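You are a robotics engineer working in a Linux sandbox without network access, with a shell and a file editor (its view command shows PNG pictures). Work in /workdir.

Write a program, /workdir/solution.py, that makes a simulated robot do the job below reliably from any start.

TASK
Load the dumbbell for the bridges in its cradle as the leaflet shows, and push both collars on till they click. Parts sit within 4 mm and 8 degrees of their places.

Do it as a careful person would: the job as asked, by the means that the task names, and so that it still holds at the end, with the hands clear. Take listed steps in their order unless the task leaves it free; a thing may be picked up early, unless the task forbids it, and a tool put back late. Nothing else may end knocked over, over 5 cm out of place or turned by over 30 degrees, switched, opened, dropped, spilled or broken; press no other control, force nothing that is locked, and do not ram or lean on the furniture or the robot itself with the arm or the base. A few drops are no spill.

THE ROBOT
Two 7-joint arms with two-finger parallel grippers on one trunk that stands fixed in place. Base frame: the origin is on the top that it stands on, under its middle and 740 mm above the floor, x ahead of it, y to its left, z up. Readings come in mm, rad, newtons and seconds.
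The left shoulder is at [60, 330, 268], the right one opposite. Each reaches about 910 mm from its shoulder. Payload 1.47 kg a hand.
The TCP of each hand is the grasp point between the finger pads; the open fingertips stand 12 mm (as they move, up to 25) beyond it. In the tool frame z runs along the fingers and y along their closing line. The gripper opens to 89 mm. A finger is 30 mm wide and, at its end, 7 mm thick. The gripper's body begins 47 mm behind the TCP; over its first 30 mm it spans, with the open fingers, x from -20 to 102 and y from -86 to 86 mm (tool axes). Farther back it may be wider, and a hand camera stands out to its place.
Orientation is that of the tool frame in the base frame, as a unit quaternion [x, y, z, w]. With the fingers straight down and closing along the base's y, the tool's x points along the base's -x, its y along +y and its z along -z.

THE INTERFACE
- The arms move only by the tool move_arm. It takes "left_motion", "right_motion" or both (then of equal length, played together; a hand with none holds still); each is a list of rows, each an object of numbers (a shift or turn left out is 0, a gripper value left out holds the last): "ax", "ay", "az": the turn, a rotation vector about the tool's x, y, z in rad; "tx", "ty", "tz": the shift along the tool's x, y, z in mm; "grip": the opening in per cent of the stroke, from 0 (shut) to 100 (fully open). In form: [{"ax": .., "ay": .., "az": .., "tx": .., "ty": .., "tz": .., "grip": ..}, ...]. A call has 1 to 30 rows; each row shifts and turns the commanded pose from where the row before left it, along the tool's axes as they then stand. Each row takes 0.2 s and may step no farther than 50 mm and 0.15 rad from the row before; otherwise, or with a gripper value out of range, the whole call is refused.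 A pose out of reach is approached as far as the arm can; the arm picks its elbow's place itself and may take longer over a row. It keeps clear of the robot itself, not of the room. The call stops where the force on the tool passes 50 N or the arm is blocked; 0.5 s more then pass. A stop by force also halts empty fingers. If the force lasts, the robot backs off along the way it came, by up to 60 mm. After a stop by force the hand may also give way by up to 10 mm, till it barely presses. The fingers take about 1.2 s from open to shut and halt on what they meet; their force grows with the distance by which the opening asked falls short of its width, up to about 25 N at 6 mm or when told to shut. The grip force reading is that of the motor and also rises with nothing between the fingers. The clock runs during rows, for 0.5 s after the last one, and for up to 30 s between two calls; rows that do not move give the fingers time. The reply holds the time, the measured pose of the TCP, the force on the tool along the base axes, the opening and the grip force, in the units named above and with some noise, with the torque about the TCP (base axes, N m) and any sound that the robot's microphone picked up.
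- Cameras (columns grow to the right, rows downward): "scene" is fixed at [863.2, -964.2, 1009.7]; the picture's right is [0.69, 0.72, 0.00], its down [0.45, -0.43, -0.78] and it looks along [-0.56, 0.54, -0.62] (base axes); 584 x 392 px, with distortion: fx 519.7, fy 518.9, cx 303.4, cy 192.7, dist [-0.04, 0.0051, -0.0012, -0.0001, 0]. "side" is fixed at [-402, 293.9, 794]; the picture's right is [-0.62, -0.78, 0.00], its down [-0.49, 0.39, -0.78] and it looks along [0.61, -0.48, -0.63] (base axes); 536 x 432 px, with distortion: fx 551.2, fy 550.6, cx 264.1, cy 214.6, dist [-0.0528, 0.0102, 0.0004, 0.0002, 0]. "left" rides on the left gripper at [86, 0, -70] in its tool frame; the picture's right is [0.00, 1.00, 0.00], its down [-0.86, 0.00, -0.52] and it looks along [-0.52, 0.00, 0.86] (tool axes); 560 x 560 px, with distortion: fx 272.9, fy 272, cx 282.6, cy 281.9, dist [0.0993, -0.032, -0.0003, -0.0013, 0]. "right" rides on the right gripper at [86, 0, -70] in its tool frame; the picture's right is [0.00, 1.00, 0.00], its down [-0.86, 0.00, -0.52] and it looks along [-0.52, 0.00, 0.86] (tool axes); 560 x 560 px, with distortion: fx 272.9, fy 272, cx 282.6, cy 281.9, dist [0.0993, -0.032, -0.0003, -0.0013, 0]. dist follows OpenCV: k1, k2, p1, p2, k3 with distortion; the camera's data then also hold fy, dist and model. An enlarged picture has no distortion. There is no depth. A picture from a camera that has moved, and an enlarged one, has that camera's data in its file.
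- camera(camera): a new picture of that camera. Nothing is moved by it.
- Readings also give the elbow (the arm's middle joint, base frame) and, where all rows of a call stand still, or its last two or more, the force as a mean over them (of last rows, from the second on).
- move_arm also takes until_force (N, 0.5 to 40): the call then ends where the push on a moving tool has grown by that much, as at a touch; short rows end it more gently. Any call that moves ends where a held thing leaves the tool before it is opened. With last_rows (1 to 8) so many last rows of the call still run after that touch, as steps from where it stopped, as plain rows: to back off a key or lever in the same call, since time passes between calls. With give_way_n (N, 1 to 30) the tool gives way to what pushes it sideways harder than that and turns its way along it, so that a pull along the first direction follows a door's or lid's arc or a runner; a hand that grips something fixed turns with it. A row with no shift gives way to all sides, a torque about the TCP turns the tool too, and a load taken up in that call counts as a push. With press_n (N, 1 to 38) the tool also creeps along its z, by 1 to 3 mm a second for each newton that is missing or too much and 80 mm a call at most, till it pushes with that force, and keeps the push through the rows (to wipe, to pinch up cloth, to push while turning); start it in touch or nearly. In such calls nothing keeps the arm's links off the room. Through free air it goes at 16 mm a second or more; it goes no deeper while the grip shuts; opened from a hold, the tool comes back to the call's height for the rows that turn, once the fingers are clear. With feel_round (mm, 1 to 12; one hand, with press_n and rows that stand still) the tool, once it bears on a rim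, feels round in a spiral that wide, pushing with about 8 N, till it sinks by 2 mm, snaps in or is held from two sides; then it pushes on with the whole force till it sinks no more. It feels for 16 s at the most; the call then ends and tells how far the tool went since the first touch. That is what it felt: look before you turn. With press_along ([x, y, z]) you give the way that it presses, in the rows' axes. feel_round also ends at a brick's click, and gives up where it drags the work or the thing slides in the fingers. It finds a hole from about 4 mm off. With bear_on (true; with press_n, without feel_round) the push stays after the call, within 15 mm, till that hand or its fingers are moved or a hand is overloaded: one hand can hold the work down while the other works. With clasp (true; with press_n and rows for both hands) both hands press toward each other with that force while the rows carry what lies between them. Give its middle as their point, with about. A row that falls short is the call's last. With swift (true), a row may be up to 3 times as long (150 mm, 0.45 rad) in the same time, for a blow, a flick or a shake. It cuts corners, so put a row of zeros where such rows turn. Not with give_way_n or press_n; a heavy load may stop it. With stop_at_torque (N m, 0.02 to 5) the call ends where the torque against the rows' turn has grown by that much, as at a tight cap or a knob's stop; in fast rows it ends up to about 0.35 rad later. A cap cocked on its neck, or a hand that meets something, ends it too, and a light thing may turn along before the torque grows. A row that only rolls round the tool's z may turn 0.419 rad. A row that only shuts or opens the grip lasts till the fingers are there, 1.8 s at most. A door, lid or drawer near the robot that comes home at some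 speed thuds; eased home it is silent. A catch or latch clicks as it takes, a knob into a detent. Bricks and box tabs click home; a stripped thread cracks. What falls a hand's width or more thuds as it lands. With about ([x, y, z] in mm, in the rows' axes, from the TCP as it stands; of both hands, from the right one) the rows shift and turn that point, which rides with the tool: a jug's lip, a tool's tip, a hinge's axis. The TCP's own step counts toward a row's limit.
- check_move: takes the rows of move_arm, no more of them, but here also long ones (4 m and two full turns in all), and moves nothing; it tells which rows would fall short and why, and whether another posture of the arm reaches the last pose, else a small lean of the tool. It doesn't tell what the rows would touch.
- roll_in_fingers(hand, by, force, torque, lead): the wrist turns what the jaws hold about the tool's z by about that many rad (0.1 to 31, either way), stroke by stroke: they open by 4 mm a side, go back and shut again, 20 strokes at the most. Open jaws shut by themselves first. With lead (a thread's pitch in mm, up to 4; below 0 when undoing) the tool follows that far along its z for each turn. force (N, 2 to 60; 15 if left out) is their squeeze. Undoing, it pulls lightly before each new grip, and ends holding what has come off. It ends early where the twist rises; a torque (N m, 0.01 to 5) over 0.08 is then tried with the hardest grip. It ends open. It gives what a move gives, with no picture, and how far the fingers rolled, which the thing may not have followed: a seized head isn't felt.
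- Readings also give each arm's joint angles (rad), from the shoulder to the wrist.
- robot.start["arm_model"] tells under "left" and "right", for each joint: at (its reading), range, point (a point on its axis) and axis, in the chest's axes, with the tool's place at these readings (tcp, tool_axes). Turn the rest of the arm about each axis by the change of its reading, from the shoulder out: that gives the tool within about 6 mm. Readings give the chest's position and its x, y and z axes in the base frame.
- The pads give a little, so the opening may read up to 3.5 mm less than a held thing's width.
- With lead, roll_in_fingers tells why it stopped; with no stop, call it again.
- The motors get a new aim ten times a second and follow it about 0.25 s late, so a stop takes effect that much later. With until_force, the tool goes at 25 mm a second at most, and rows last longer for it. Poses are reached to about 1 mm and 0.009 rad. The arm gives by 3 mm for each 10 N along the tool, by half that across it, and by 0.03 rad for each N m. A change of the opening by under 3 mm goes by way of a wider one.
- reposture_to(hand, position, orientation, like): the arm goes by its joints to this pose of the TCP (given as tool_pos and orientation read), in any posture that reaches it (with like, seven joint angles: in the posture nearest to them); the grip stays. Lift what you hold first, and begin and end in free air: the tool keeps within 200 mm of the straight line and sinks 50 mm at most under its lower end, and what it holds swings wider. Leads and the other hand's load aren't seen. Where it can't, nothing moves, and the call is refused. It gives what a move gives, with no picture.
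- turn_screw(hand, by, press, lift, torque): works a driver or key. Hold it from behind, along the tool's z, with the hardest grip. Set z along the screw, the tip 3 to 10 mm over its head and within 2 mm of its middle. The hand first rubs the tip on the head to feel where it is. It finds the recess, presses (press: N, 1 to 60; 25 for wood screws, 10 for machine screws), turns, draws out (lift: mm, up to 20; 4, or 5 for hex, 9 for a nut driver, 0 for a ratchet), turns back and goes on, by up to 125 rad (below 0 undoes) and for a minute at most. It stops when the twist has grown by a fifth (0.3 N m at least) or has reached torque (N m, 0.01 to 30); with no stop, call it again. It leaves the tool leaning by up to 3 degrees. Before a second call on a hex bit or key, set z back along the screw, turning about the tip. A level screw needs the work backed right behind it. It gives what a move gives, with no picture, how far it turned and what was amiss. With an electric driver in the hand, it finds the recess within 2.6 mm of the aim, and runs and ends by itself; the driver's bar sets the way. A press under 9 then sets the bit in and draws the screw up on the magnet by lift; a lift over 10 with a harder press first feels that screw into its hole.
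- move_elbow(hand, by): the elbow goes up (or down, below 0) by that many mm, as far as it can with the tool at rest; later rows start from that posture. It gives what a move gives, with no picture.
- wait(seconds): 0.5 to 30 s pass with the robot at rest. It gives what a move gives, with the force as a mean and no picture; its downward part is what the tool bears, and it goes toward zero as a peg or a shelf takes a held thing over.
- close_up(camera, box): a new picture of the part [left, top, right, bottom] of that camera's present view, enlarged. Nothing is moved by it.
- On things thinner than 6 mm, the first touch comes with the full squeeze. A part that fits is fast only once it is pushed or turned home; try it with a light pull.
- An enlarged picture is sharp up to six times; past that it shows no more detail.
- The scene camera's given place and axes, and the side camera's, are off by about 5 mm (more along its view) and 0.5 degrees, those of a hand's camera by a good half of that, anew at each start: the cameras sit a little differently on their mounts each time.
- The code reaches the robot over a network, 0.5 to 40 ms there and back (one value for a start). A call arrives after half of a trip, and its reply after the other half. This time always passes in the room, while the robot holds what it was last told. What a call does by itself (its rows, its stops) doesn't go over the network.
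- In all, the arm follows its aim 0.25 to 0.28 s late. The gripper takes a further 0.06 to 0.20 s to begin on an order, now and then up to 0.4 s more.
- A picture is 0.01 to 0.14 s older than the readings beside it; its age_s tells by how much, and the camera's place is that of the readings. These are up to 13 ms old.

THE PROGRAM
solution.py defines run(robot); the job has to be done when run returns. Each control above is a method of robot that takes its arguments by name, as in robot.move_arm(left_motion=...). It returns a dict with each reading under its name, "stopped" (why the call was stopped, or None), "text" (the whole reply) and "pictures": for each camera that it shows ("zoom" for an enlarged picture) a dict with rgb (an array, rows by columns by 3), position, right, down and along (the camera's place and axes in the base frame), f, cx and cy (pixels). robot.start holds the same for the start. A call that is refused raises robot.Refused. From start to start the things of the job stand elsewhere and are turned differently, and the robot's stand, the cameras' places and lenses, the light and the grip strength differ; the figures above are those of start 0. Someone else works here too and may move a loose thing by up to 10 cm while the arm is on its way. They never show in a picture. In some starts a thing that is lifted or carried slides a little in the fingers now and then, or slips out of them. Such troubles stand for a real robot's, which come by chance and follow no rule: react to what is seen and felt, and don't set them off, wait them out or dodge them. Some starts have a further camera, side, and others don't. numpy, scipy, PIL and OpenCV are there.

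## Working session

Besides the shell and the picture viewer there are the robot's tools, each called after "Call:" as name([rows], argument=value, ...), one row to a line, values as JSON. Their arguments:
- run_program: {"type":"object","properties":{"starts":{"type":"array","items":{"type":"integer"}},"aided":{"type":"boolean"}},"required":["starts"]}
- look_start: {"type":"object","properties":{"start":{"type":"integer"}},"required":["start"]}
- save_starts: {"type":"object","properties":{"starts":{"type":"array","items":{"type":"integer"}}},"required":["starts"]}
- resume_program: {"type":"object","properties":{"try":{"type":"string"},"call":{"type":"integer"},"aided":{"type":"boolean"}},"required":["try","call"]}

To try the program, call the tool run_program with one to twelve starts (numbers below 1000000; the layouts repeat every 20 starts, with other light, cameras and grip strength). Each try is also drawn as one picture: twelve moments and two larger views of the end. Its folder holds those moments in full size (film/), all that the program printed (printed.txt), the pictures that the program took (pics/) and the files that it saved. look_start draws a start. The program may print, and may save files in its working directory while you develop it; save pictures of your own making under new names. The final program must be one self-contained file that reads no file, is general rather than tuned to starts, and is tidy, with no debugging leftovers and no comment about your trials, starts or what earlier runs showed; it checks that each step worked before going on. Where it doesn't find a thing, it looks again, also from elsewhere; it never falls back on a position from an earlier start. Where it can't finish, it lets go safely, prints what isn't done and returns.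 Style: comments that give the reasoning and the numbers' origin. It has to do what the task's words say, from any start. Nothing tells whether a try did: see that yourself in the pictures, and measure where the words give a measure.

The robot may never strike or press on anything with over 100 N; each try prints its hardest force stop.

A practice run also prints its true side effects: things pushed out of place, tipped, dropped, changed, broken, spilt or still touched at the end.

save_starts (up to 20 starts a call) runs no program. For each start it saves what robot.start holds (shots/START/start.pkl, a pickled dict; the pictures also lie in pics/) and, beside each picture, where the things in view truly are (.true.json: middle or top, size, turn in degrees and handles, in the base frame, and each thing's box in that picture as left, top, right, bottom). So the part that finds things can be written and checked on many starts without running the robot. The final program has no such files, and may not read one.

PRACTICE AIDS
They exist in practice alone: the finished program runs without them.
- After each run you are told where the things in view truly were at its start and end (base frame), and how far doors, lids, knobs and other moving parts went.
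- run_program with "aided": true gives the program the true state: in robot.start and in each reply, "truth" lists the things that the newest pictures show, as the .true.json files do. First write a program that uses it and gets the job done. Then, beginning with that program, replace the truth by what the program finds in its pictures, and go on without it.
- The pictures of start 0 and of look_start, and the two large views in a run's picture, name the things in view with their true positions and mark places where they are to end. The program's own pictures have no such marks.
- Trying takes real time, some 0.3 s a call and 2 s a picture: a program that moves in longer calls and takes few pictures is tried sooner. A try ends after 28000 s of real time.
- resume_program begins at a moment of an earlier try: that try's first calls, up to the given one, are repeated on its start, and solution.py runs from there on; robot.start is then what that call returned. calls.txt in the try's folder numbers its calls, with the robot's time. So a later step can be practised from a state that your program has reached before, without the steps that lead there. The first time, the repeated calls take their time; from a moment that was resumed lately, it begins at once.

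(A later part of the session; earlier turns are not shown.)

View /workdir/tmp/m_scene_0.png

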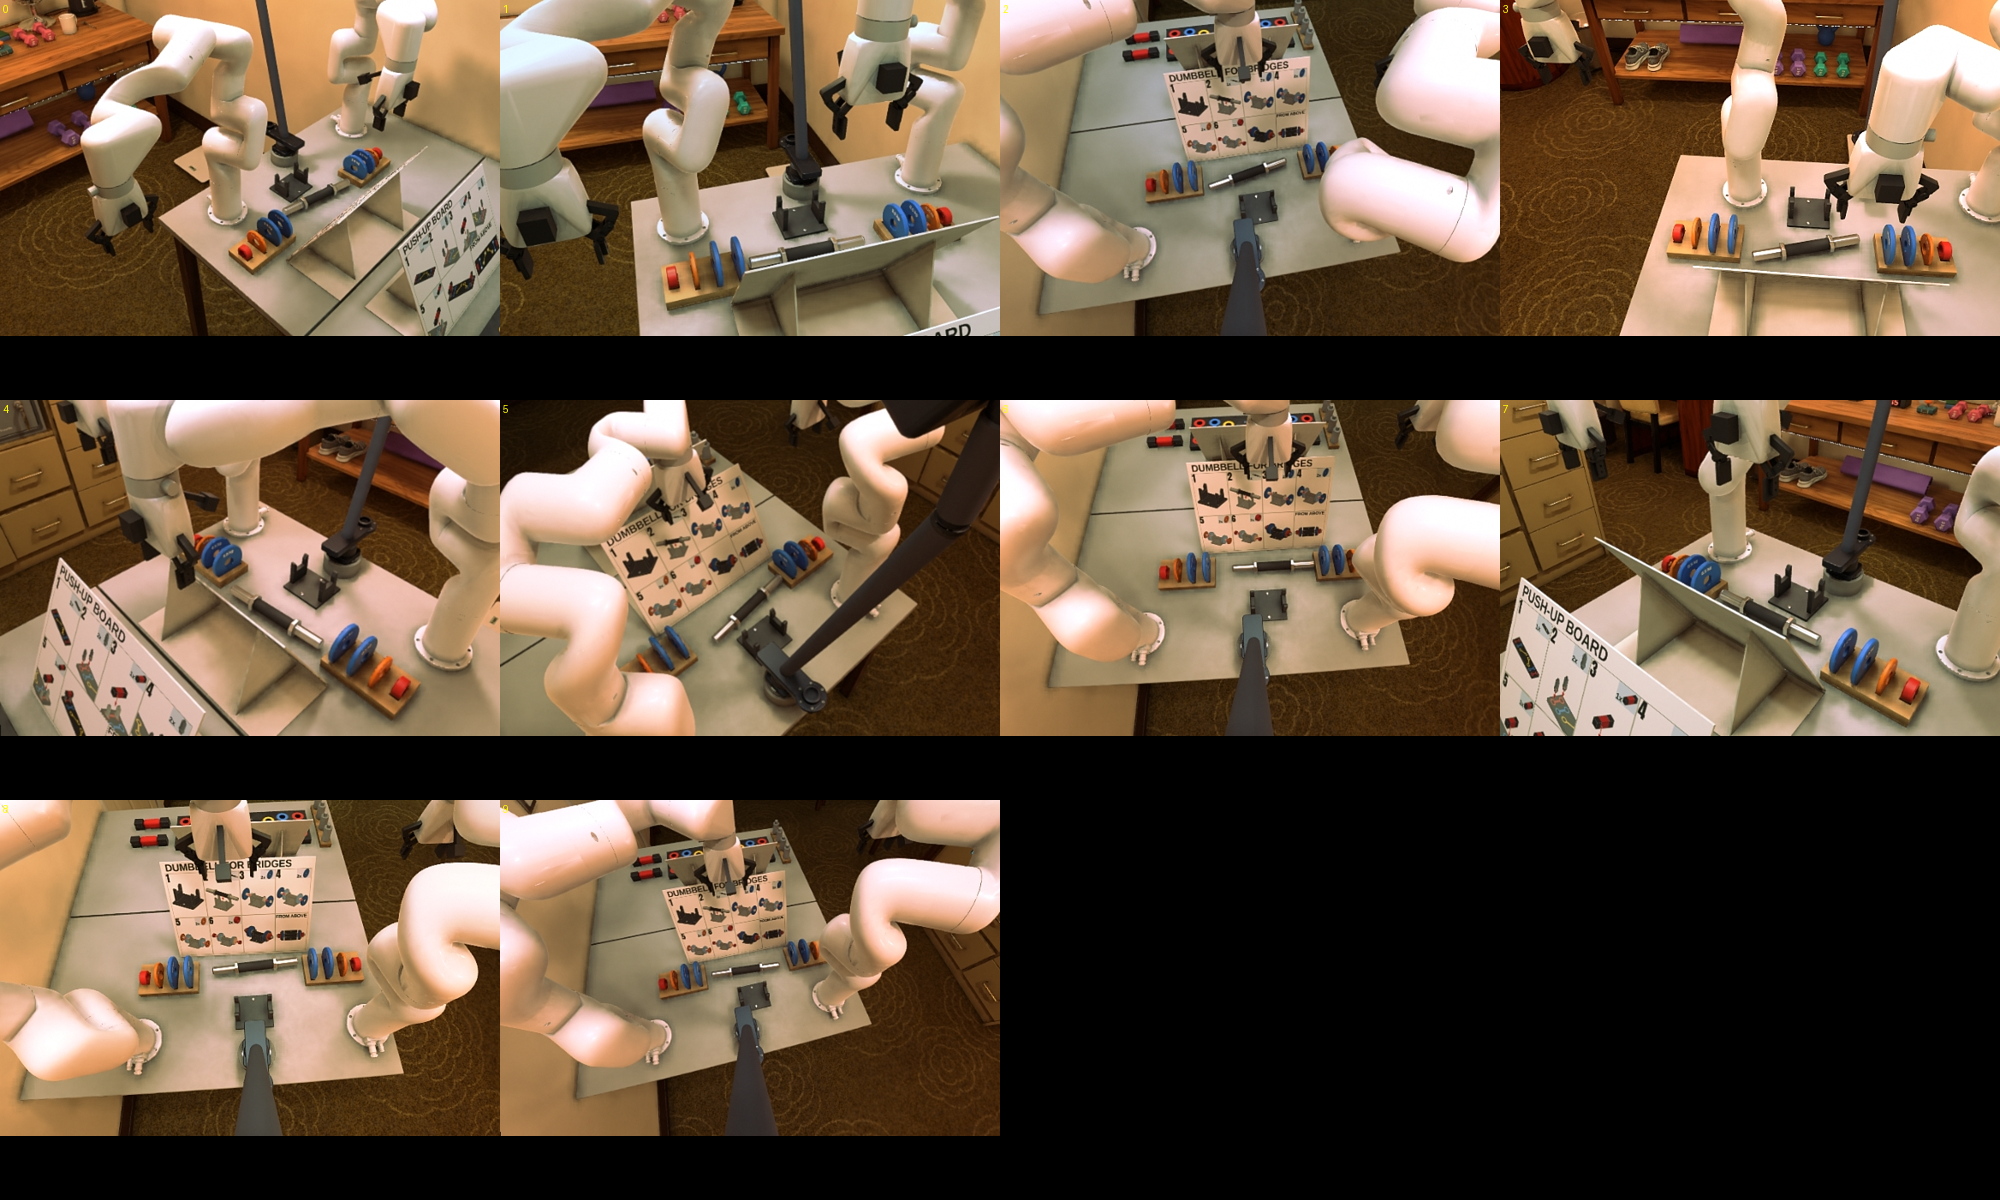

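View /workdir/tmp/m_left_0.png

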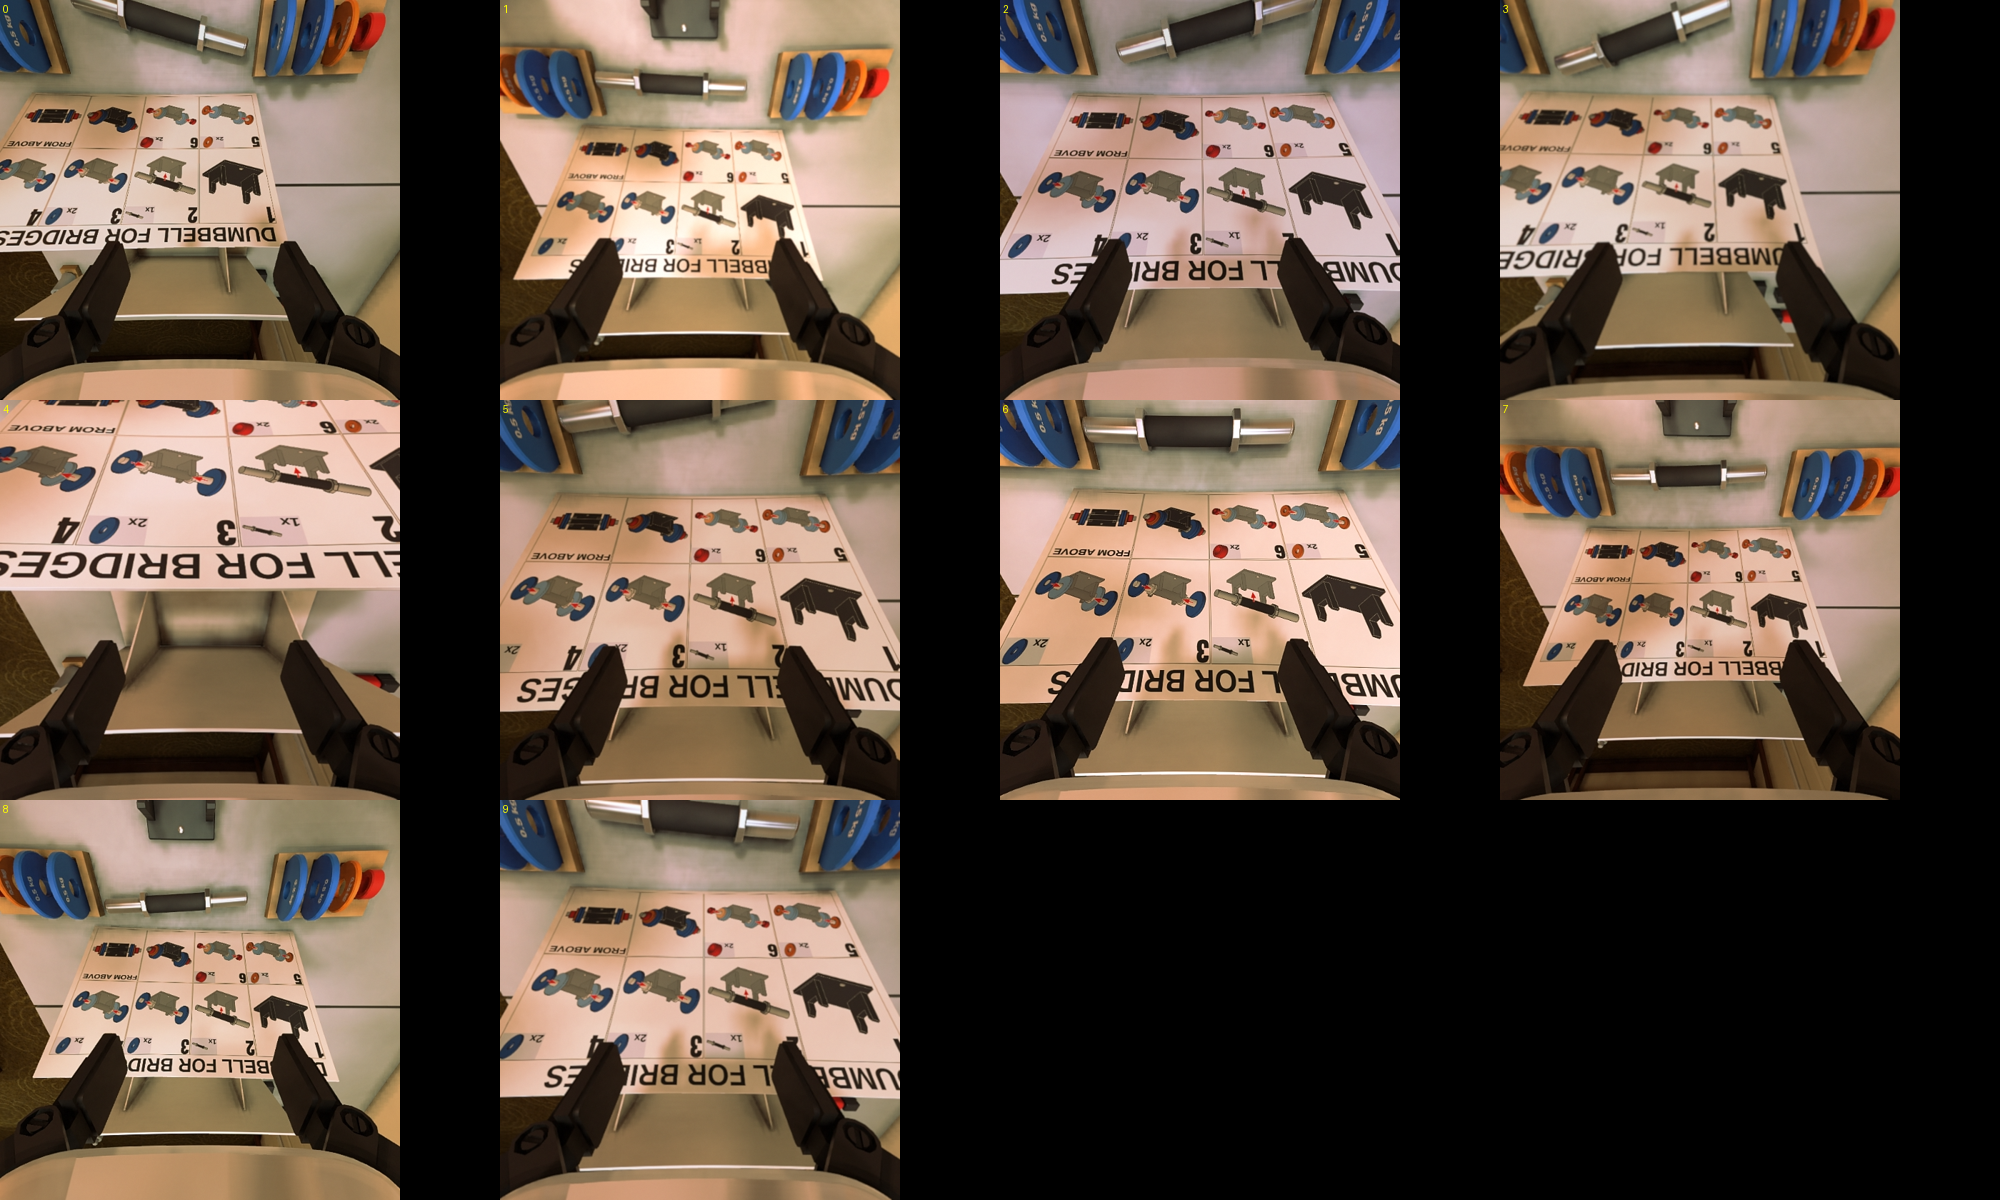

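```bash
cd /workdir; grep -E 'dumbbell|leaflet \[4|^[0-9]' tmp/truth.txt | cut -c1-75 | paste - - - | awk '{print $1, $0}' | sed 's/\[.scene[^]]*\]//' | cut -c1-220; grep 'lock collar' tmp/truth.txt | sort | uniq -c
```

```text
0 0  [390.7, -26.9, 369.8] [186.1, -710.1, 	     dumbbell bar [228.0, -86.0, 20.0] [41.0, 41.0, 260.0] 168.0 90	     leaflet [419.0, -132.0, 133.0] [420.0, 193.0, 265.0] -89.0 0
1 1  [319.3, -25.1, 377.4] [389.9, -508.7, 	     dumbbell bar [240.0, -74.0, 20.0] [41.0, 41.0, 260.0] 178.0 90	     leaflet [415.0, -61.0, 133.0] [420.0, 193.0, 265.0] -91.0 0
2 2  [388.5, -49.8, 314.3] [308.3, -439.4, 	     dumbbell bar [241.0, -37.0, 20.0] [41.0, 41.0, 260.0] -168.0 90	     leaflet [416.0, -50.0, 133.0] [420.0, 193.0, 265.0] -90.0 0
3 3  [385.4, -68.6, 338.8] [67.9, -730.3, 3	     dumbbell bar [248.0, -156.0, 20.0] [41.0, 41.0, 260.0] -164.0 90	     leaflet [416.0, -150.0, 133.0] [420.0, 193.0, 265.0] -90.0 0
4 4  [503.9, -23.4, 296.0] [414.4, -411.6, 	     dumbbell bar [272.0, 7.0, 20.0] [41.0, 41.0, 260.0] -175.0 90	     leaflet [416.0, 0.0, 133.0] [420.0, 193.0, 265.0] -90.0 0
5 5  [389.9, -35.3, 301.1] [432.9, -482.6, 	     dumbbell bar [221.0, -78.0, 20.0] [41.0, 41.0, 260.0] -173.0 90	     leaflet [416.0, -50.0, 133.0] [420.0, 193.0, 265.0] -90.0 0
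6 6  [387.0, -59.2, 303.8] [406.3, -428.7, 	     dumbbell bar [252.0, -77.0, 20.0] [41.0, 41.0, 260.0] -180.0 90	     leaflet [416.0, -50.0, 133.0] [420.0, 193.0, 265.0] -90.0 0
7 7  [317.5, -43.3, 377.7] [389.1, -405.3, 	     dumbbell bar [229.0, -65.0, 20.0] [41.0, 41.0, 260.0] -178.0 90	     leaflet [415.0, -67.0, 133.0] [420.0, 193.0, 265.0] -89.0 0
8 8  [318.7, 33.5, 376.8] [436.3, -465.6, 2	     dumbbell bar [268.0, -14.0, 20.0] [41.0, 41.0, 260.0] -176.0 90	     leaflet [416.0, 18.0, 133.0] [420.0, 193.0, 265.0] -91.0 0
9 9  [389.7, -38.3, 307.0] [412.3, -515.6, 	     dumbbell bar [236.0, -44.0, 20.0] [41.0, 41.0, 260.0] 176.0 90	     leaflet [413.0, -34.0, 133.0] [420.0, 193.0, 265.0] -91.0 0
10 10  [319.3, -26.6, 377.4] [433.3, -504.6,	     dumbbell bar [256.0, -48.0, 20.0] [41.0, 41.0, 260.0] -178.0 90	     leaflet [419.0, -69.0, 133.0] [420.0, 193.0, 265.0] -90.0 0
11 11  [317.9, 39.8, 377.5] [415.0, -421.7, 	     dumbbell bar [234.0, 34.0, 20.0] [41.0, 41.0, 260.0] -164.0 90	     leaflet [416.0, 0.0, 133.0] [420.0, 193.0, 265.0] -90.0 0
12 12  [510.8, -0.4, 316.1] [394.8, -504.7, 	     dumbbell bar [264.0, -43.0, 20.0] [41.0, 41.0, 260.0] 172.0 90	     leaflet [416.0, -50.0, 133.0] [420.0, 193.0, 265.0] -90.0 0
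13 13  [385.1, -71.5, 308.7] [369.8, -404.6,	     dumbbell bar [227.0, -24.0, 20.0] [41.0, 41.0, 260.0] -180.0 90	     leaflet [414.0, -35.0, 133.0] [420.0, 193.0, 265.0] -91.0 0
14 14  [462.5, 16.3, 281.0] [443.5, -468.7, 	     dumbbell bar [248.0, -20.0, 20.0] [41.0, 41.0, 260.0] -170.0 90	     leaflet [412.0, -23.0, 133.0] [420.0, 193.0, 265.0] -91.0 0
15 15  [462.6, -13.3, 345.3] [347.2, -426.1,	     dumbbell bar [223.0, -66.0, 20.0] [41.0, 41.0, 260.0] -170.0 90	     leaflet [413.0, -67.0, 133.0] [420.0, 193.0, 265.0] -89.0 0
16 16  [389.9, -34.1, 321.3] [374.9, -537.9,	     dumbbell bar [274.0, -26.0, 20.0] [41.0, 41.0, 260.0] -180.0 90	     leaflet [416.0, -50.0, 133.0] [420.0, 193.0, 265.0] -90.0 0
17 17  [390.9, -23.8, 269.9] [185.9, -709.9,	     dumbbell bar [221.0, -67.0, 20.0] [41.0, 41.0, 260.0] -161.0 90	     leaflet [418.0, -87.0, 133.0] [420.0, 193.0, 265.0] -91.0 0
18 18  [318.3, -36.6, 366.6] [433.8, -471.6,	     dumbbell bar [216.0, -37.0, 20.0] [41.0, 41.0, 260.0] -177.0 90	     leaflet [416.0, -50.0, 133.0] [420.0, 193.0, 265.0] -90.0 0
19 19  [385.8, -67.6, 305.7] [435.0, -470.4,	     dumbbell bar [215.0, -33.0, 20.0] [41.0, 41.0, 260.0] 177.0 90	     leaflet [416.0, -50.0, 133.0] [420.0, 193.0, 265.0] -90.0 0
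      4      lock collar [243.0, -324.0, 37.0] [44.0, 44.0, 20.0] 0.0 90
     13      lock collar [243.0, -374.0, 37.0] [44.0, 44.0, 20.0] 0.0 90
      2      lock collar [243.0, -424.0, 37.0] [44.0, 44.0, 20.0] 0.0 90
      1      lock collar [243.0, -474.0, 37.0] [44.0, 44.0, 20.0] 0.0 90
      1      lock collar [243.0, 174.0, 37.0] [44.0, 44.0, 20.0] 180.0 90
      2      lock collar [243.0, 224.0, 37.0] [44.0, 44.0, 20.0] 180.0 90
     13      lock collar [243.0, 274.0, 37.0] [44.0, 44.0, 20.0] 180.0 90
      4      lock collar [243.0, 324.0, 37.0] [44.0, 44.0, 20.0] 180.0 90
```

```bash
cd /workdir; cat > devlib.py <<'EOF'
import numpy as np, math, pickle, os
from scipy.spatial.transform import Rotation as Rot
from PIL import Image
np.set_printoptions(precision=2, suppress=True, linewidth=160)

def down(yaw_deg=0.0, pitch_deg=0.0, roll_deg=0.0):
    """fingers down; yaw about base z; pitch about tool y; roll about tool x"""
    R0=np.array([[-1,0,0],[0,1,0],[0,0,-1.0]])
    return Rot.from_euler('z',yaw_deg,degrees=True).as_matrix()@R0@Rot.from_euler('y',pitch_deg,degrees=True).as_matrix()@Rot.from_euler('x',roll_deg,degrees=True).as_matrix()

class Bot:
    def __init__(s,robot):
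        s.r=robot; s.last=robot.start; s.n=0
    def pose(s,h):
        return np.array(s.last[h+'_tool_pos'],float), Rot.from_quat(s.last[h+'_orientation']).as_matrix()
    def rows(s,h,p,R=None,step=40,astep=0.13,grip=None,n=None):
        p0,R0=s.pose(h)
        if R is None: R=R0
        p=np.array(p,float)
        rv=Rot.from_matrix(R0.T@R).as_rotvec()
        if n is None: n=max(1,math.ceil(np.linalg.norm(p-p0)/step),math.ceil(np.linalg.norm(rv)/astep))
        out=[];Rc=R0
        for i in range(n):
            t=Rc.T@((p-p0)/n); a=rv/n
            row=dict(tx=t[0],ty=t[1],tz=t[2],ax=a[0],ay=a[1],az=a[2])
            if grip is not None: row['grip']=grip
            out.append({k:float(v) for k,v in row.items()}); Rc=Rc@Rot.from_rotvec(a).as_matrix()
        return out
    def call(s,name,**kw):
        r=getattr(s.r,name)(**kw)
        if 'left_tool_pos' in r: s.last=r
        return r
    def go(s,h,p,R=None,step=40,grip=None,n=None,**kw):
        rows=s.rows(h,p,R,step=step,grip=grip,n=n)
        for i in range(0,len(rows),30):
            r=s.call('move_arm',**{h+'_motion':rows[i:i+30]},**kw)
            if r['stopped']: break
        pp,RR=s.pose(h)
        print('go',h,np.array(p,float),'->',pp,'aerr %.3f'%(np.linalg.norm(Rot.from_matrix(RR.T@(R if R is not None else RR)).as_rotvec())),'F',r[h+'_ft_force'],'M',r[h+'_moment'],'w',r[h+'_width'],'q',np.array(r[h+'_joint angles']),r['stopped'],list(r.get('pictures',{})))
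        return r
    def grip(s,h,g):
        r=s.call('move_arm',**{h+'_motion':[{'grip':g}]})
        print('grip',h,g,r[h+'_width'],r[h+'_gripper_force'],r[h+'_ft_force'],r['stopped'])
        return r
    def pic(s,cam,name=None,box=None):
        r=s.call('camera',camera=cam) if box is None else s.call('close_up',camera=cam,box=box)
        p=r['pictures'][cam if box is None else 'zoom']
        if name:
            pickle.dump((p,{k:v for k,v in s.last.items() if k!='pictures'}),open(name+'.pkl','wb')); Image.fromarray(p['rgb']).save(name+'.png')
        return p
EOF
cat > head.py <<'EOF'
EOF
cat devlib.py > solution.py; cat >> solution.py <<'EOF'

def run(robot):
    b=Bot(robot)
    print(os.getcwd())
    b.pic('left','leaf_a',[20,170,250,400])
    b.pic('left','leaf_b',[220,170,450,400])
    r=b.go('left',[250,-50,330],down())
    print(r['text']); print(r.keys())
    b.pic('left','v1')
    b.go('left',[200,-50,230],down(0,-15))
    b.pic('left','v2')
    b.go('left',[220,100,230],down(0,0))
    b.pic('left','v3')
    b.go('left',[220,200,230],down(90,0))
    b.pic('left','v4')
    b.go('left',[120,100,200],down(90,0))
    b.pic('left','v5')
    b.go('right',[250,-350,280],down(0,0))
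    b.go('right',[120,-220,200],down(-90,0))
    b.pic('right','v6')
    b.pic('scene','s1')
    b.pic('side','s2')
EOF
```

```text
(no output)
```

Call:
run_program(starts=[1])

```text
start 1: the program ran to its end; ended at 14 s after 17 calls; force stops 0; side effects: none; picture: runs/003_start1/film.png
truly, at the start (base frame, mm): dumbbell bar middle [240.0, -74.0, 20.0], turned 178.0 degrees; large weight plate middle [248.0, 136.0, 53.0], turned 180.0 degrees; large weight plate middle [248.0, 182.0, 53.0], turned 180.0 degrees; small weight plate middle [247.0, 228.0, 43.0], turned 180.0 degrees; large weight plate middle [247.0, -236.0, 53.0], turned 180.0 degrees; large weight plate middle [247.0, -282.0, 53.0], turned 180.0 degrees; small weight plate middle [243.0, -328.0, 43.0], turned 0.0 degrees; lock collar middle [243.0, 274.0, 37.0], turned 180.0 degrees; lock collar middle [243.0, -374.0, 37.0], turned 0.0 degrees; leaflet middle [415.0, -61.0, 133.0], turned -91.0 degrees
truly, at the end (base frame, mm): dumbbell bar middle [240.0, -74.0, 20.0], turned 178.0 degrees; large weight plate middle [248.0, 136.0, 53.0], turned 180.0 degrees; large weight plate middle [248.0, 182.0, 53.0], turned 180.0 degrees; small weight plate middle [247.0, 228.0, 43.0], turned 180.0 degrees; large weight plate middle [247.0, -236.0, 53.0], turned 180.0 degrees; large weight plate middle [247.0, -282.0, 53.0], turned 180.0 degrees; small weight plate middle [243.0, -328.0, 43.0], turned 0.0 degrees; lock collar middle [243.0, 274.0, 37.0], turned 180.0 degrees; lock collar middle [243.0, -374.0, 37.0], turned 0.0 degrees; leaflet middle [415.0, -61.0, 133.0], turned -91.0 degrees
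/workdir/runs/003_start1
go left [250. -50. 330.] -> [250.2 -49.5 331.4] aerr 0.004 F [-0.2, -1.0, 0.4] M [-0.04, -0.01, 0.02] w 88.9 q [ 1.14 -0.18 -0.03  1.94 -0.01  1.38 -2.03] None []
time: 1.6
left_tool_pos: [250.2, -49.5, 331.4]
left_orientation: [0.0, 1.0, 0.001, 0.002]
left_ft_force: [-0.2, -1.0, 0.4]
left_moment: [-0.04, -0.01, 0.02]
left_width: 88.9
left_gripper_force: 0.1
left_joint angles: [1.138, -0.185, -0.028, 1.943, -0.009, 1.384, -2.028]
left_elbow: [59.9, 331.8, 568.1]
right_tool_pos: [389.9, -508.7, 284.4]
right_orientation: [0.0, 1.0, 0.0, -0.001]
right_ft_force: [0.2, -0.4, -0.4]
right_moment: [0.0, -0.02, 0.01]
right_width: 88.9
right_gripper_force: 0.1
right_joint angles: [-1.127, -0.412, 0.534, 2.222, 0.215, 1.288, 2.45]
right_elbow: [49.8, -248.0, 554.6]
left joints allow a turn about the tool's z of: [1.047, -5.061]
chest position: [0.0, 0.0, 268.2]
chest axes: [[1.0, 0.0, 0.0], [0.0, 1.0, 0.0], [0.0, 0.0, 1.0]]
dict_keys(['stopped', 'text', 'time', 'left_tool_pos', 'left_orientation', 'left_ft_force', 'left_moment', 'left_width', 'left_gripper_force', 'left_joint angles', 'left_elbow', 'right_tool_pos', 'right_orientation', 'right_ft_force', 'right_moment', 'right_width', 'right_gripper_force', 'right_joint angles', 'right_elbow', "left joints allow a turn about the tool's z of", 'chest position', 'chest axes', 'pictures'])
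go left [200. -50. 230.] -> [199.5 -49.9 227.8] aerr 0.005 F [0.3, 0.4, -0.5] M [0.02, 0.02, -0.01] w 88.9 q [ 1.17 -0.27  0.16  2.35 -0.25  1.   -1.69] None []
go left [220. 100. 230.] -> [219.3  99.8 230.2] aerr 0.003 F [-0.6, -0.8, -0.8] M [-0.04, 0.01, 0.0] w 88.9 q [ 1.14 -0.69 -0.14  2.62 -0.1   1.2  -2.08] None []
go left [220. 200. 230.] -> [219.9 198.8 231.4] aerr 0.006 F [0.8, 0.0, 0.1] M [-0.01, -0.02, 0.02] w 88.9 q [ 0.62 -1.    0.04  2.77  0.04  1.38 -0.93] None []
go left [120. 100. 200.] -> [120.2 100.6 198.7] aerr 0.004 F [-0.2, 0.9, -0.4] M [-0.02, -0.01, -0.01] w 88.9 q [ 0.83 -0.93  0.42  2.79  0.34  1.25 -0.59] None []
go right [ 250. -350.  280.] -> [ 250.4 -349.8  280.3] aerr 0.006 F [-0.3, -0.1, -0.6] M [0.02, 0.05, -0.04] w 88.9 q [-0.83 -1.2   0.4   2.63  0.37  1.67  2.5 ] None []
go right [ 120. -220.  200.] -> [ 209.2 -309.7  256.1] aerr 1.078 F [-0.1, -0.4, 1.0] M [0.02, -0.01, 0.0] w 88.9 q [-0.9  -1.51  0.46  2.72  0.48  1.89  2.93] None []
```

```bash
cd /workdir/runs/003_start1; ls . pics film; cat calls.txt | cut -c1-200; python3 -c "
from PIL import Image
a=Image.open('leaf_a.png').rotate(180);b=Image.open('leaf_b.png').rotate(180);print(a.size)
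M=Image.new('RGB',(a.width*2,a.height));M.paste(b,(0,0));M.paste(a,(a.width,0));M.save('../../tmp/a.png')
M=Image.new('RGB',(560*3,560*2))
for i in range(6): M.paste(Image.open(f'v{i+1}.png'),((i%3)*560,(i//3)*560))
M.save('../../tmp/b.png')
"
```

```text
.:
calls.txt
film
film.png
leaf_a.pkl
leaf_a.png
leaf_b.pkl
leaf_b.png
pics
printed.txt
s1.pkl
s1.png
s2.pkl
s2.png
solution.py
v1.pkl
v1.png
v2.pkl
v2.png
v3.pkl
v3.png
v4.pkl
v4.png
v5.pkl
v5.png
v6.pkl
v6.png

film:
00_0s.png
01_0s.png
02_8s.png
03_8s.png
04_8s.png
05_13s.png
06_13s.png
07_14s.png
08_14s.png
09_14s.png
10_14s.png
11_14s.png

pics:
000_left.json
000_left.png
000_right.json
000_right.png
000_scene.json
000_scene.png
000_side.json
000_side.png
001_zoom.json
001_zoom.png
002_zoom.json
002_zoom.png
004_left.json
004_left.png
006_left.json
006_left.png
008_left.json
008_left.png
011_left.json
011_left.png
013_left.json
013_left.png
017_right.json
017_right.png
018_scene.json
018_scene.png
019_side.json
019_side.png
1 0.1 s close_up
2 0.3 s close_up
3 1.6 s move_arm
4 1.7 s camera
5 3.0 s move_arm
6 3.1 s camera
7 4.8 s move_arm
8 4.8 s camera
9 8.2 s move_arm
10 8.2 s camera
11 10.0 s move_arm
12 10.0 s camera
13 11.9 s move_arm
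14 13.5 s move_arm
15 13.5 s camera
16 13.7 s camera
17 13.9 s camera
(560, 560)
```

View /workdir/tmp/a.png

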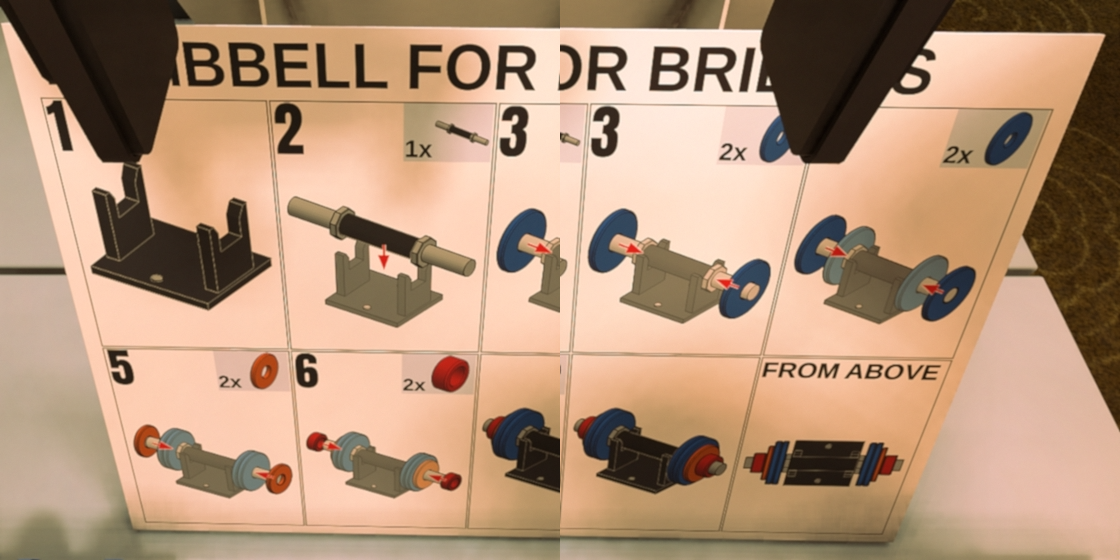

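View /workdir/tmp/b.png

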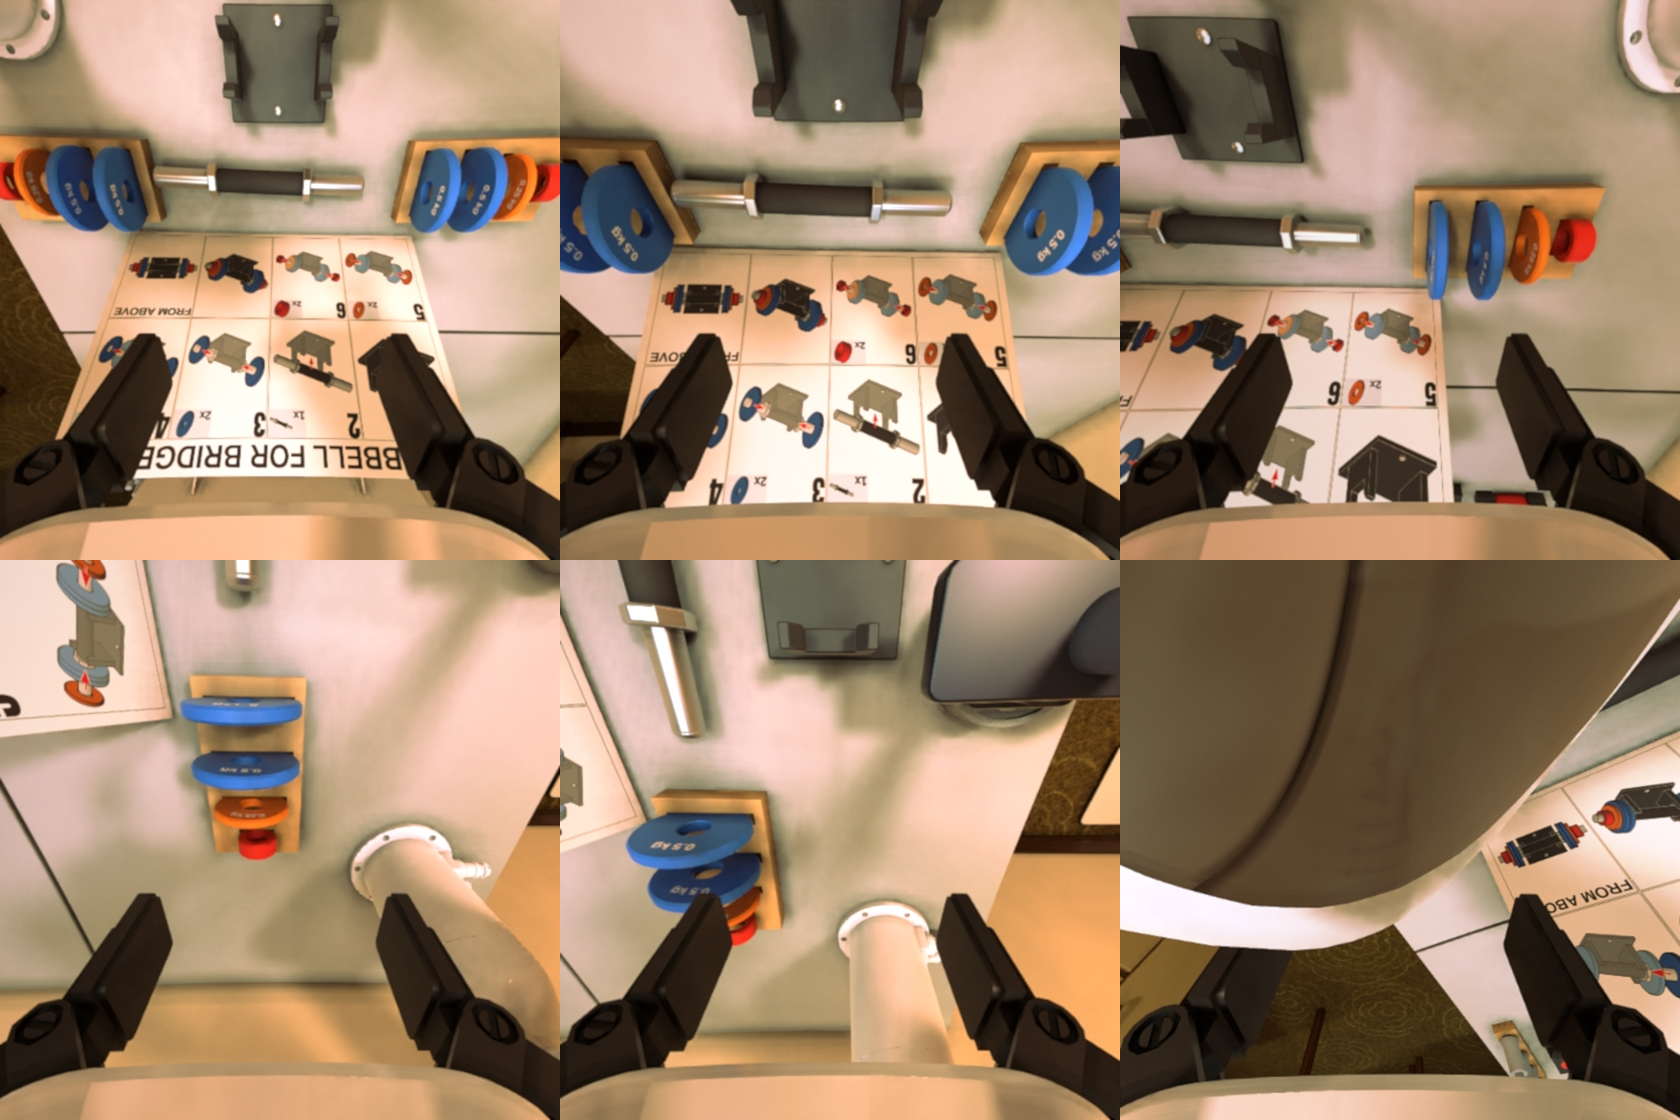

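View /workdir/runs/003_start1/film.png

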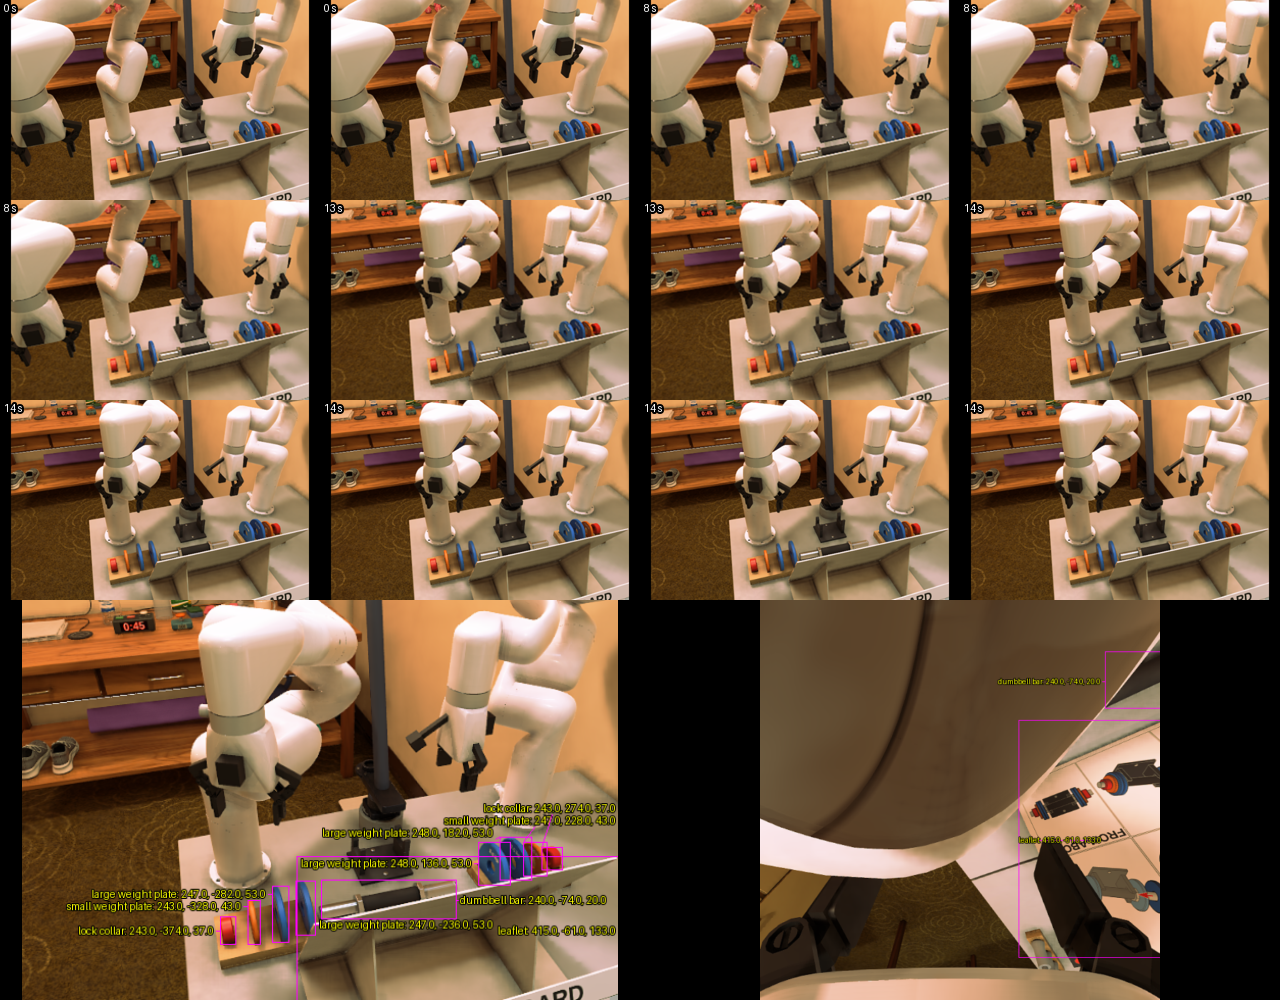

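```bash
cd /workdir; cat > vis.py <<'EOF'
import numpy as np, cv2, pickle, json
from PIL import Image, ImageDraw
np.set_printoptions(precision=2, suppress=True, linewidth=160)
def load(path):
    if path.endswith('.pkl'):
        return pickle.load(open(path,'rb'))[0]
    p=json.load(open(path.replace('.png','.json'))); p['rgb']=np.array(Image.open(path).convert('RGB'))
    return p
def KD(p):
    K=np.array([[p['f'],0,p['cx']],[0,p.get('fy',p['f']),p['cy']],[0,0,1.]]); D=np.array(p.get('dist',np.zeros(5)),float)
    R=np.array([p['right'],p['down'],p['along']],float)
    return K,D,R,np.array(p['position'],float)
def proj(p,X):
    K,D,R,c=KD(p); X=np.asarray(X,float).reshape(-1,3); Y=(X-c)@R.T
    return cv2.projectPoints(Y,np.zeros(3),np.zeros(3),K,D)[0].reshape(-1,2)
def ray(p,uv):
    K,D,R,c=KD(p); n=cv2.undistortPoints(np.asarray(uv,float).reshape(-1,1,2),K,D).reshape(-1,2)
    d=np.c_[n,np.ones(len(n))]@R
    return c,d/np.linalg.norm(d,axis=1)[:,None]
def onz(p,uv,z,ax=2):
    c,d=ray(p,uv); return c+d*((z-c[ax])/d[:,ax])[:,None]
def tri(obs):
    A=np.zeros((3,3));b=np.zeros(3)
    for p,uv in obs:
        c,d=ray(p,[uv]);d=d[0];M=np.eye(3)-np.outer(d,d);A+=M;b+=M@c
    X=np.linalg.solve(A,b); return X,[np.round(proj(p,X)[0]-uv,1) for p,uv in obs]
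def crop(p,box,scale,grid=10,pts=None):
    im=Image.fromarray(p['rgb']).crop(box); im=im.resize((im.width*scale,im.height*scale),Image.BICUBIC); d=ImageDraw.Draw(im)
    if grid:
      for x in range(-(-box[0]//grid)*grid,box[2],grid):
        X=(x-box[0]+.5)*scale; d.line([X,0,X,6],fill=(0,255,255)); 
        if x%(2*grid)==0: d.text((X-8,7),str(x),fill=(0,255,255))
        for y in range(-(-box[1]//grid)*grid,box[3],grid): d.point((X,(y-box[1]+.5)*scale),fill=(0,255,255))
      for y in range(-(-box[1]//grid)*grid,box[3],grid):
        Y=(y-box[1]+.5)*scale; d.line([0,Y,6,Y],fill=(0,255,255))
        if y%(2*grid)==0: d.text((8,Y-5),str(y),fill=(0,255,255))
    if pts is not None:
        for u,v in pts:
            X=(u-box[0]+.5)*scale;Y=(v-box[1]+.5)*scale; d.ellipse([X-1,Y-1,X+1,Y+1],fill=(0,255,0))
    return im
def montage(ims,cols,path):
    w=max(i.width for i in ims);h=max(i.height for i in ims); M=Image.new('RGB',(w*cols,h*(-(-len(ims)//cols))))
    for k,i in enumerate(ims): M.paste(i,((k%cols)*w,(k//cols)*h))
    M.save(path)
EOF
python3 -c "
from vis import *
v={i:load(f'runs/003_start1/v{i}.pkl') for i in range(1,6)}
print(onz(v[1],[(223,4),(331,5),(232,122),(325,123),(277,20),(278,111)],8))
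print(tri([(v[1],(278,111)),(v[2],(278,105)),(v[3],(118,147))]))
print(tri([(v[1],(277,20)),(v[3],(83,36))]))
print(onz(v[5],[(380,10),(365,120),(380,140),(560,135)],100))
print(onz(v[5],[(380,10),(365,120),(380,140),(560,135)],150))
side=load('runs/003_start1/s2.pkl');sc=load('runs/003_start1/s1.pkl')
montage([crop(sc,(290,140,410,300),6),crop(side,(210,200,330,360),6)],2,'tmp/a.png')
"
```

```text
[[  77.18 -107.47    8.  ]
 [  77.58    0.63    8.  ]
 [ 175.33 -109.55    8.  ]
 [ 176.14    3.56    8.  ]
 [  88.11  -53.67    8.  ]
 [ 164.01  -53.59    8.  ]]
(array([163.91, -53.69,   6.6 ]), [array([-0.1, -0.1]), array([ 0.3, -0.6]), array([0. , 0.6])])
(array([ 87.86, -53.69,   7.89]), [array([-0. , -0.3]), array([0.2, 0.4])])
[[ 78.3  -20.82 100.  ]
 [ 77.81  18.73 100.  ]
 [ 68.25  27.83 100.  ]
 [-23.07  27.94 100.  ]]
[[ 90.67 -10.34 150.  ]
 [ 90.32  17.51 150.  ]
 [ 83.59  23.92 150.  ]
 [ 19.29  23.99 150.  ]]
```

View /workdir/tmp/a.png

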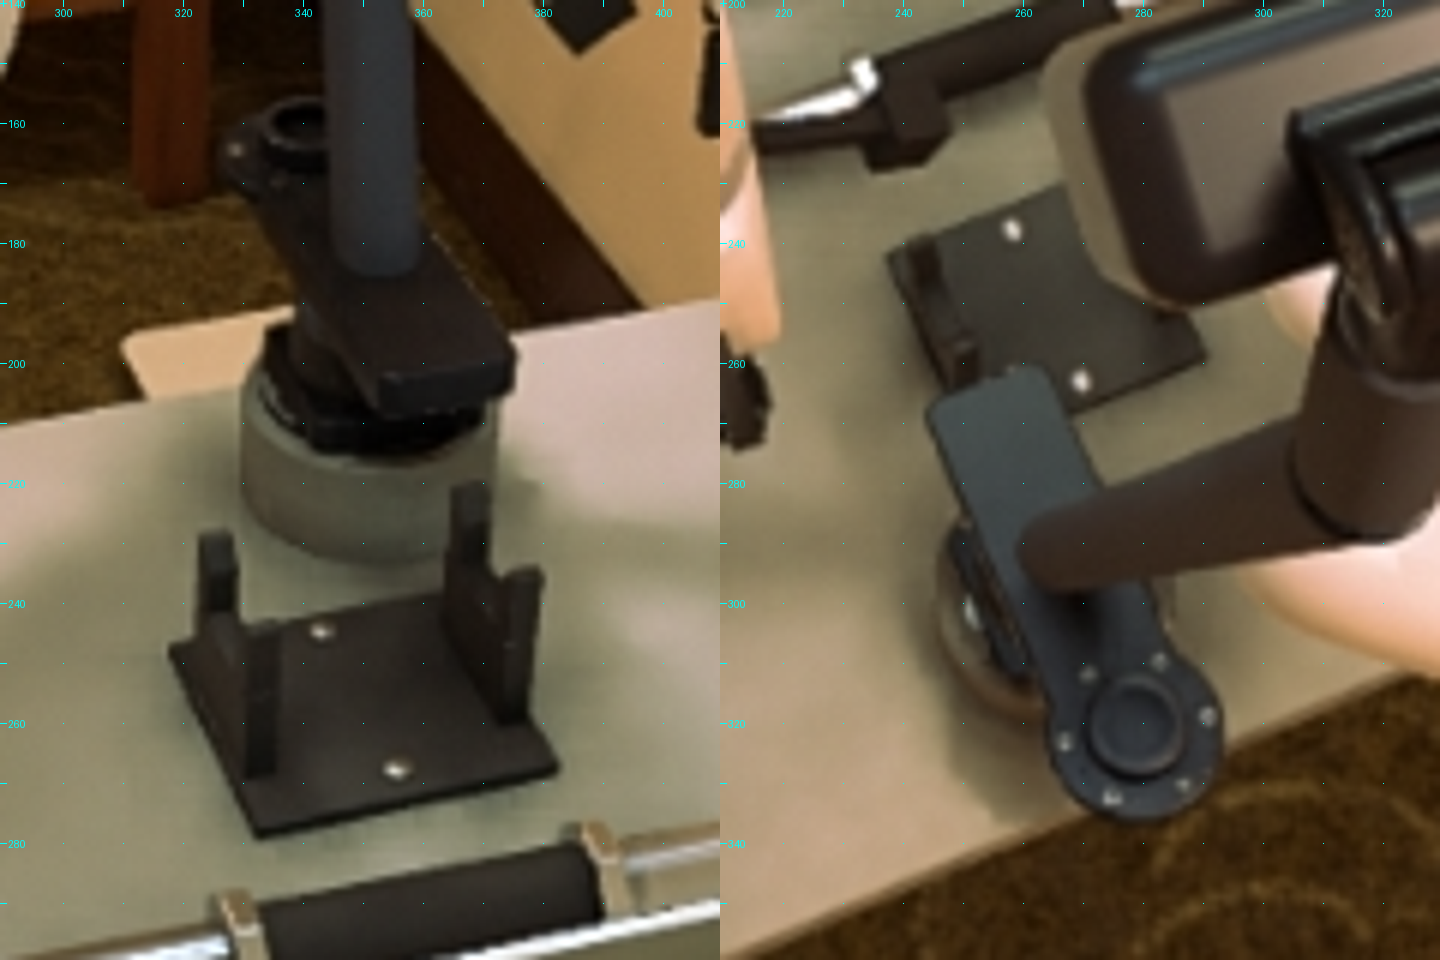

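```bash
cd /workdir; python3 -c "
from vis import *
v={i:load(f'runs/003_start1/v{i}.pkl') for i in range(1,6)}
side=load('runs/003_start1/s2.pkl');sc=load('runs/003_start1/s1.pkl')
print('bracket L corner',tri([(sc,(375,198)),(side,(244,267))]))
print('bracket R corner',tri([(sc,(353,202)),(side,(263,261))]))
print('mast foot',tri([(sc,(352,181)),(side,(266,291))]))
print('screw',tri([(sc,(355.5,267.5)),(side,(258,237.5))]),tri([(sc,(343,244.5)),(side,(269.5,263))]))
print('upright top front L', tri([(sc,(377,235)),(side,(244,241))]))
print(tri([(sc,(377,235)),(v[2],(351,101))]))
print(onz(sc,[(377,235),(367,222),(333,244),(325,230)],80))
montage([crop(v[5],(180,0,350,120),5),crop(v[3],(20,0,190,170),5)],2,'tmp/a.png')
"
```

```text
bracket L corner (array([ 77.82,  24.86, 109.17]), [array([0.5, 0. ]), array([0.5, 0. ])])
bracket R corner (array([ 74.7 , -23.54, 106.3 ]), [array([0.8, 0.1]), array([0.7, 0. ])])
mast foot (array([  3.29,   0.24, 109.88]), [array([0.2, 0. ]), array([ 0.2, -0. ])])
screw (array([169.36, -48.77,   9.09]), [array([0.6, 0. ]), array([0.5, 0. ])]) (array([ 93.18, -48.71,   8.64]), [array([0.5, 0. ]), array([ 0.4, -0. ])])
upright top front L (array([152.92,  -2.01,  72.96]), [array([-0.6, -0. ]), array([-0.4, -0. ])])
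(array([148.63,  -2.98,  68.51]), [array([-2. ,  0.4]), array([6.3, 2.4])])
[[ 160.92   -4.89   80.  ]
 [ 115.76   -8.12   80.  ]
 [ 161.78  -99.59   80.  ]
 [ 115.85 -100.97   80.  ]]
```

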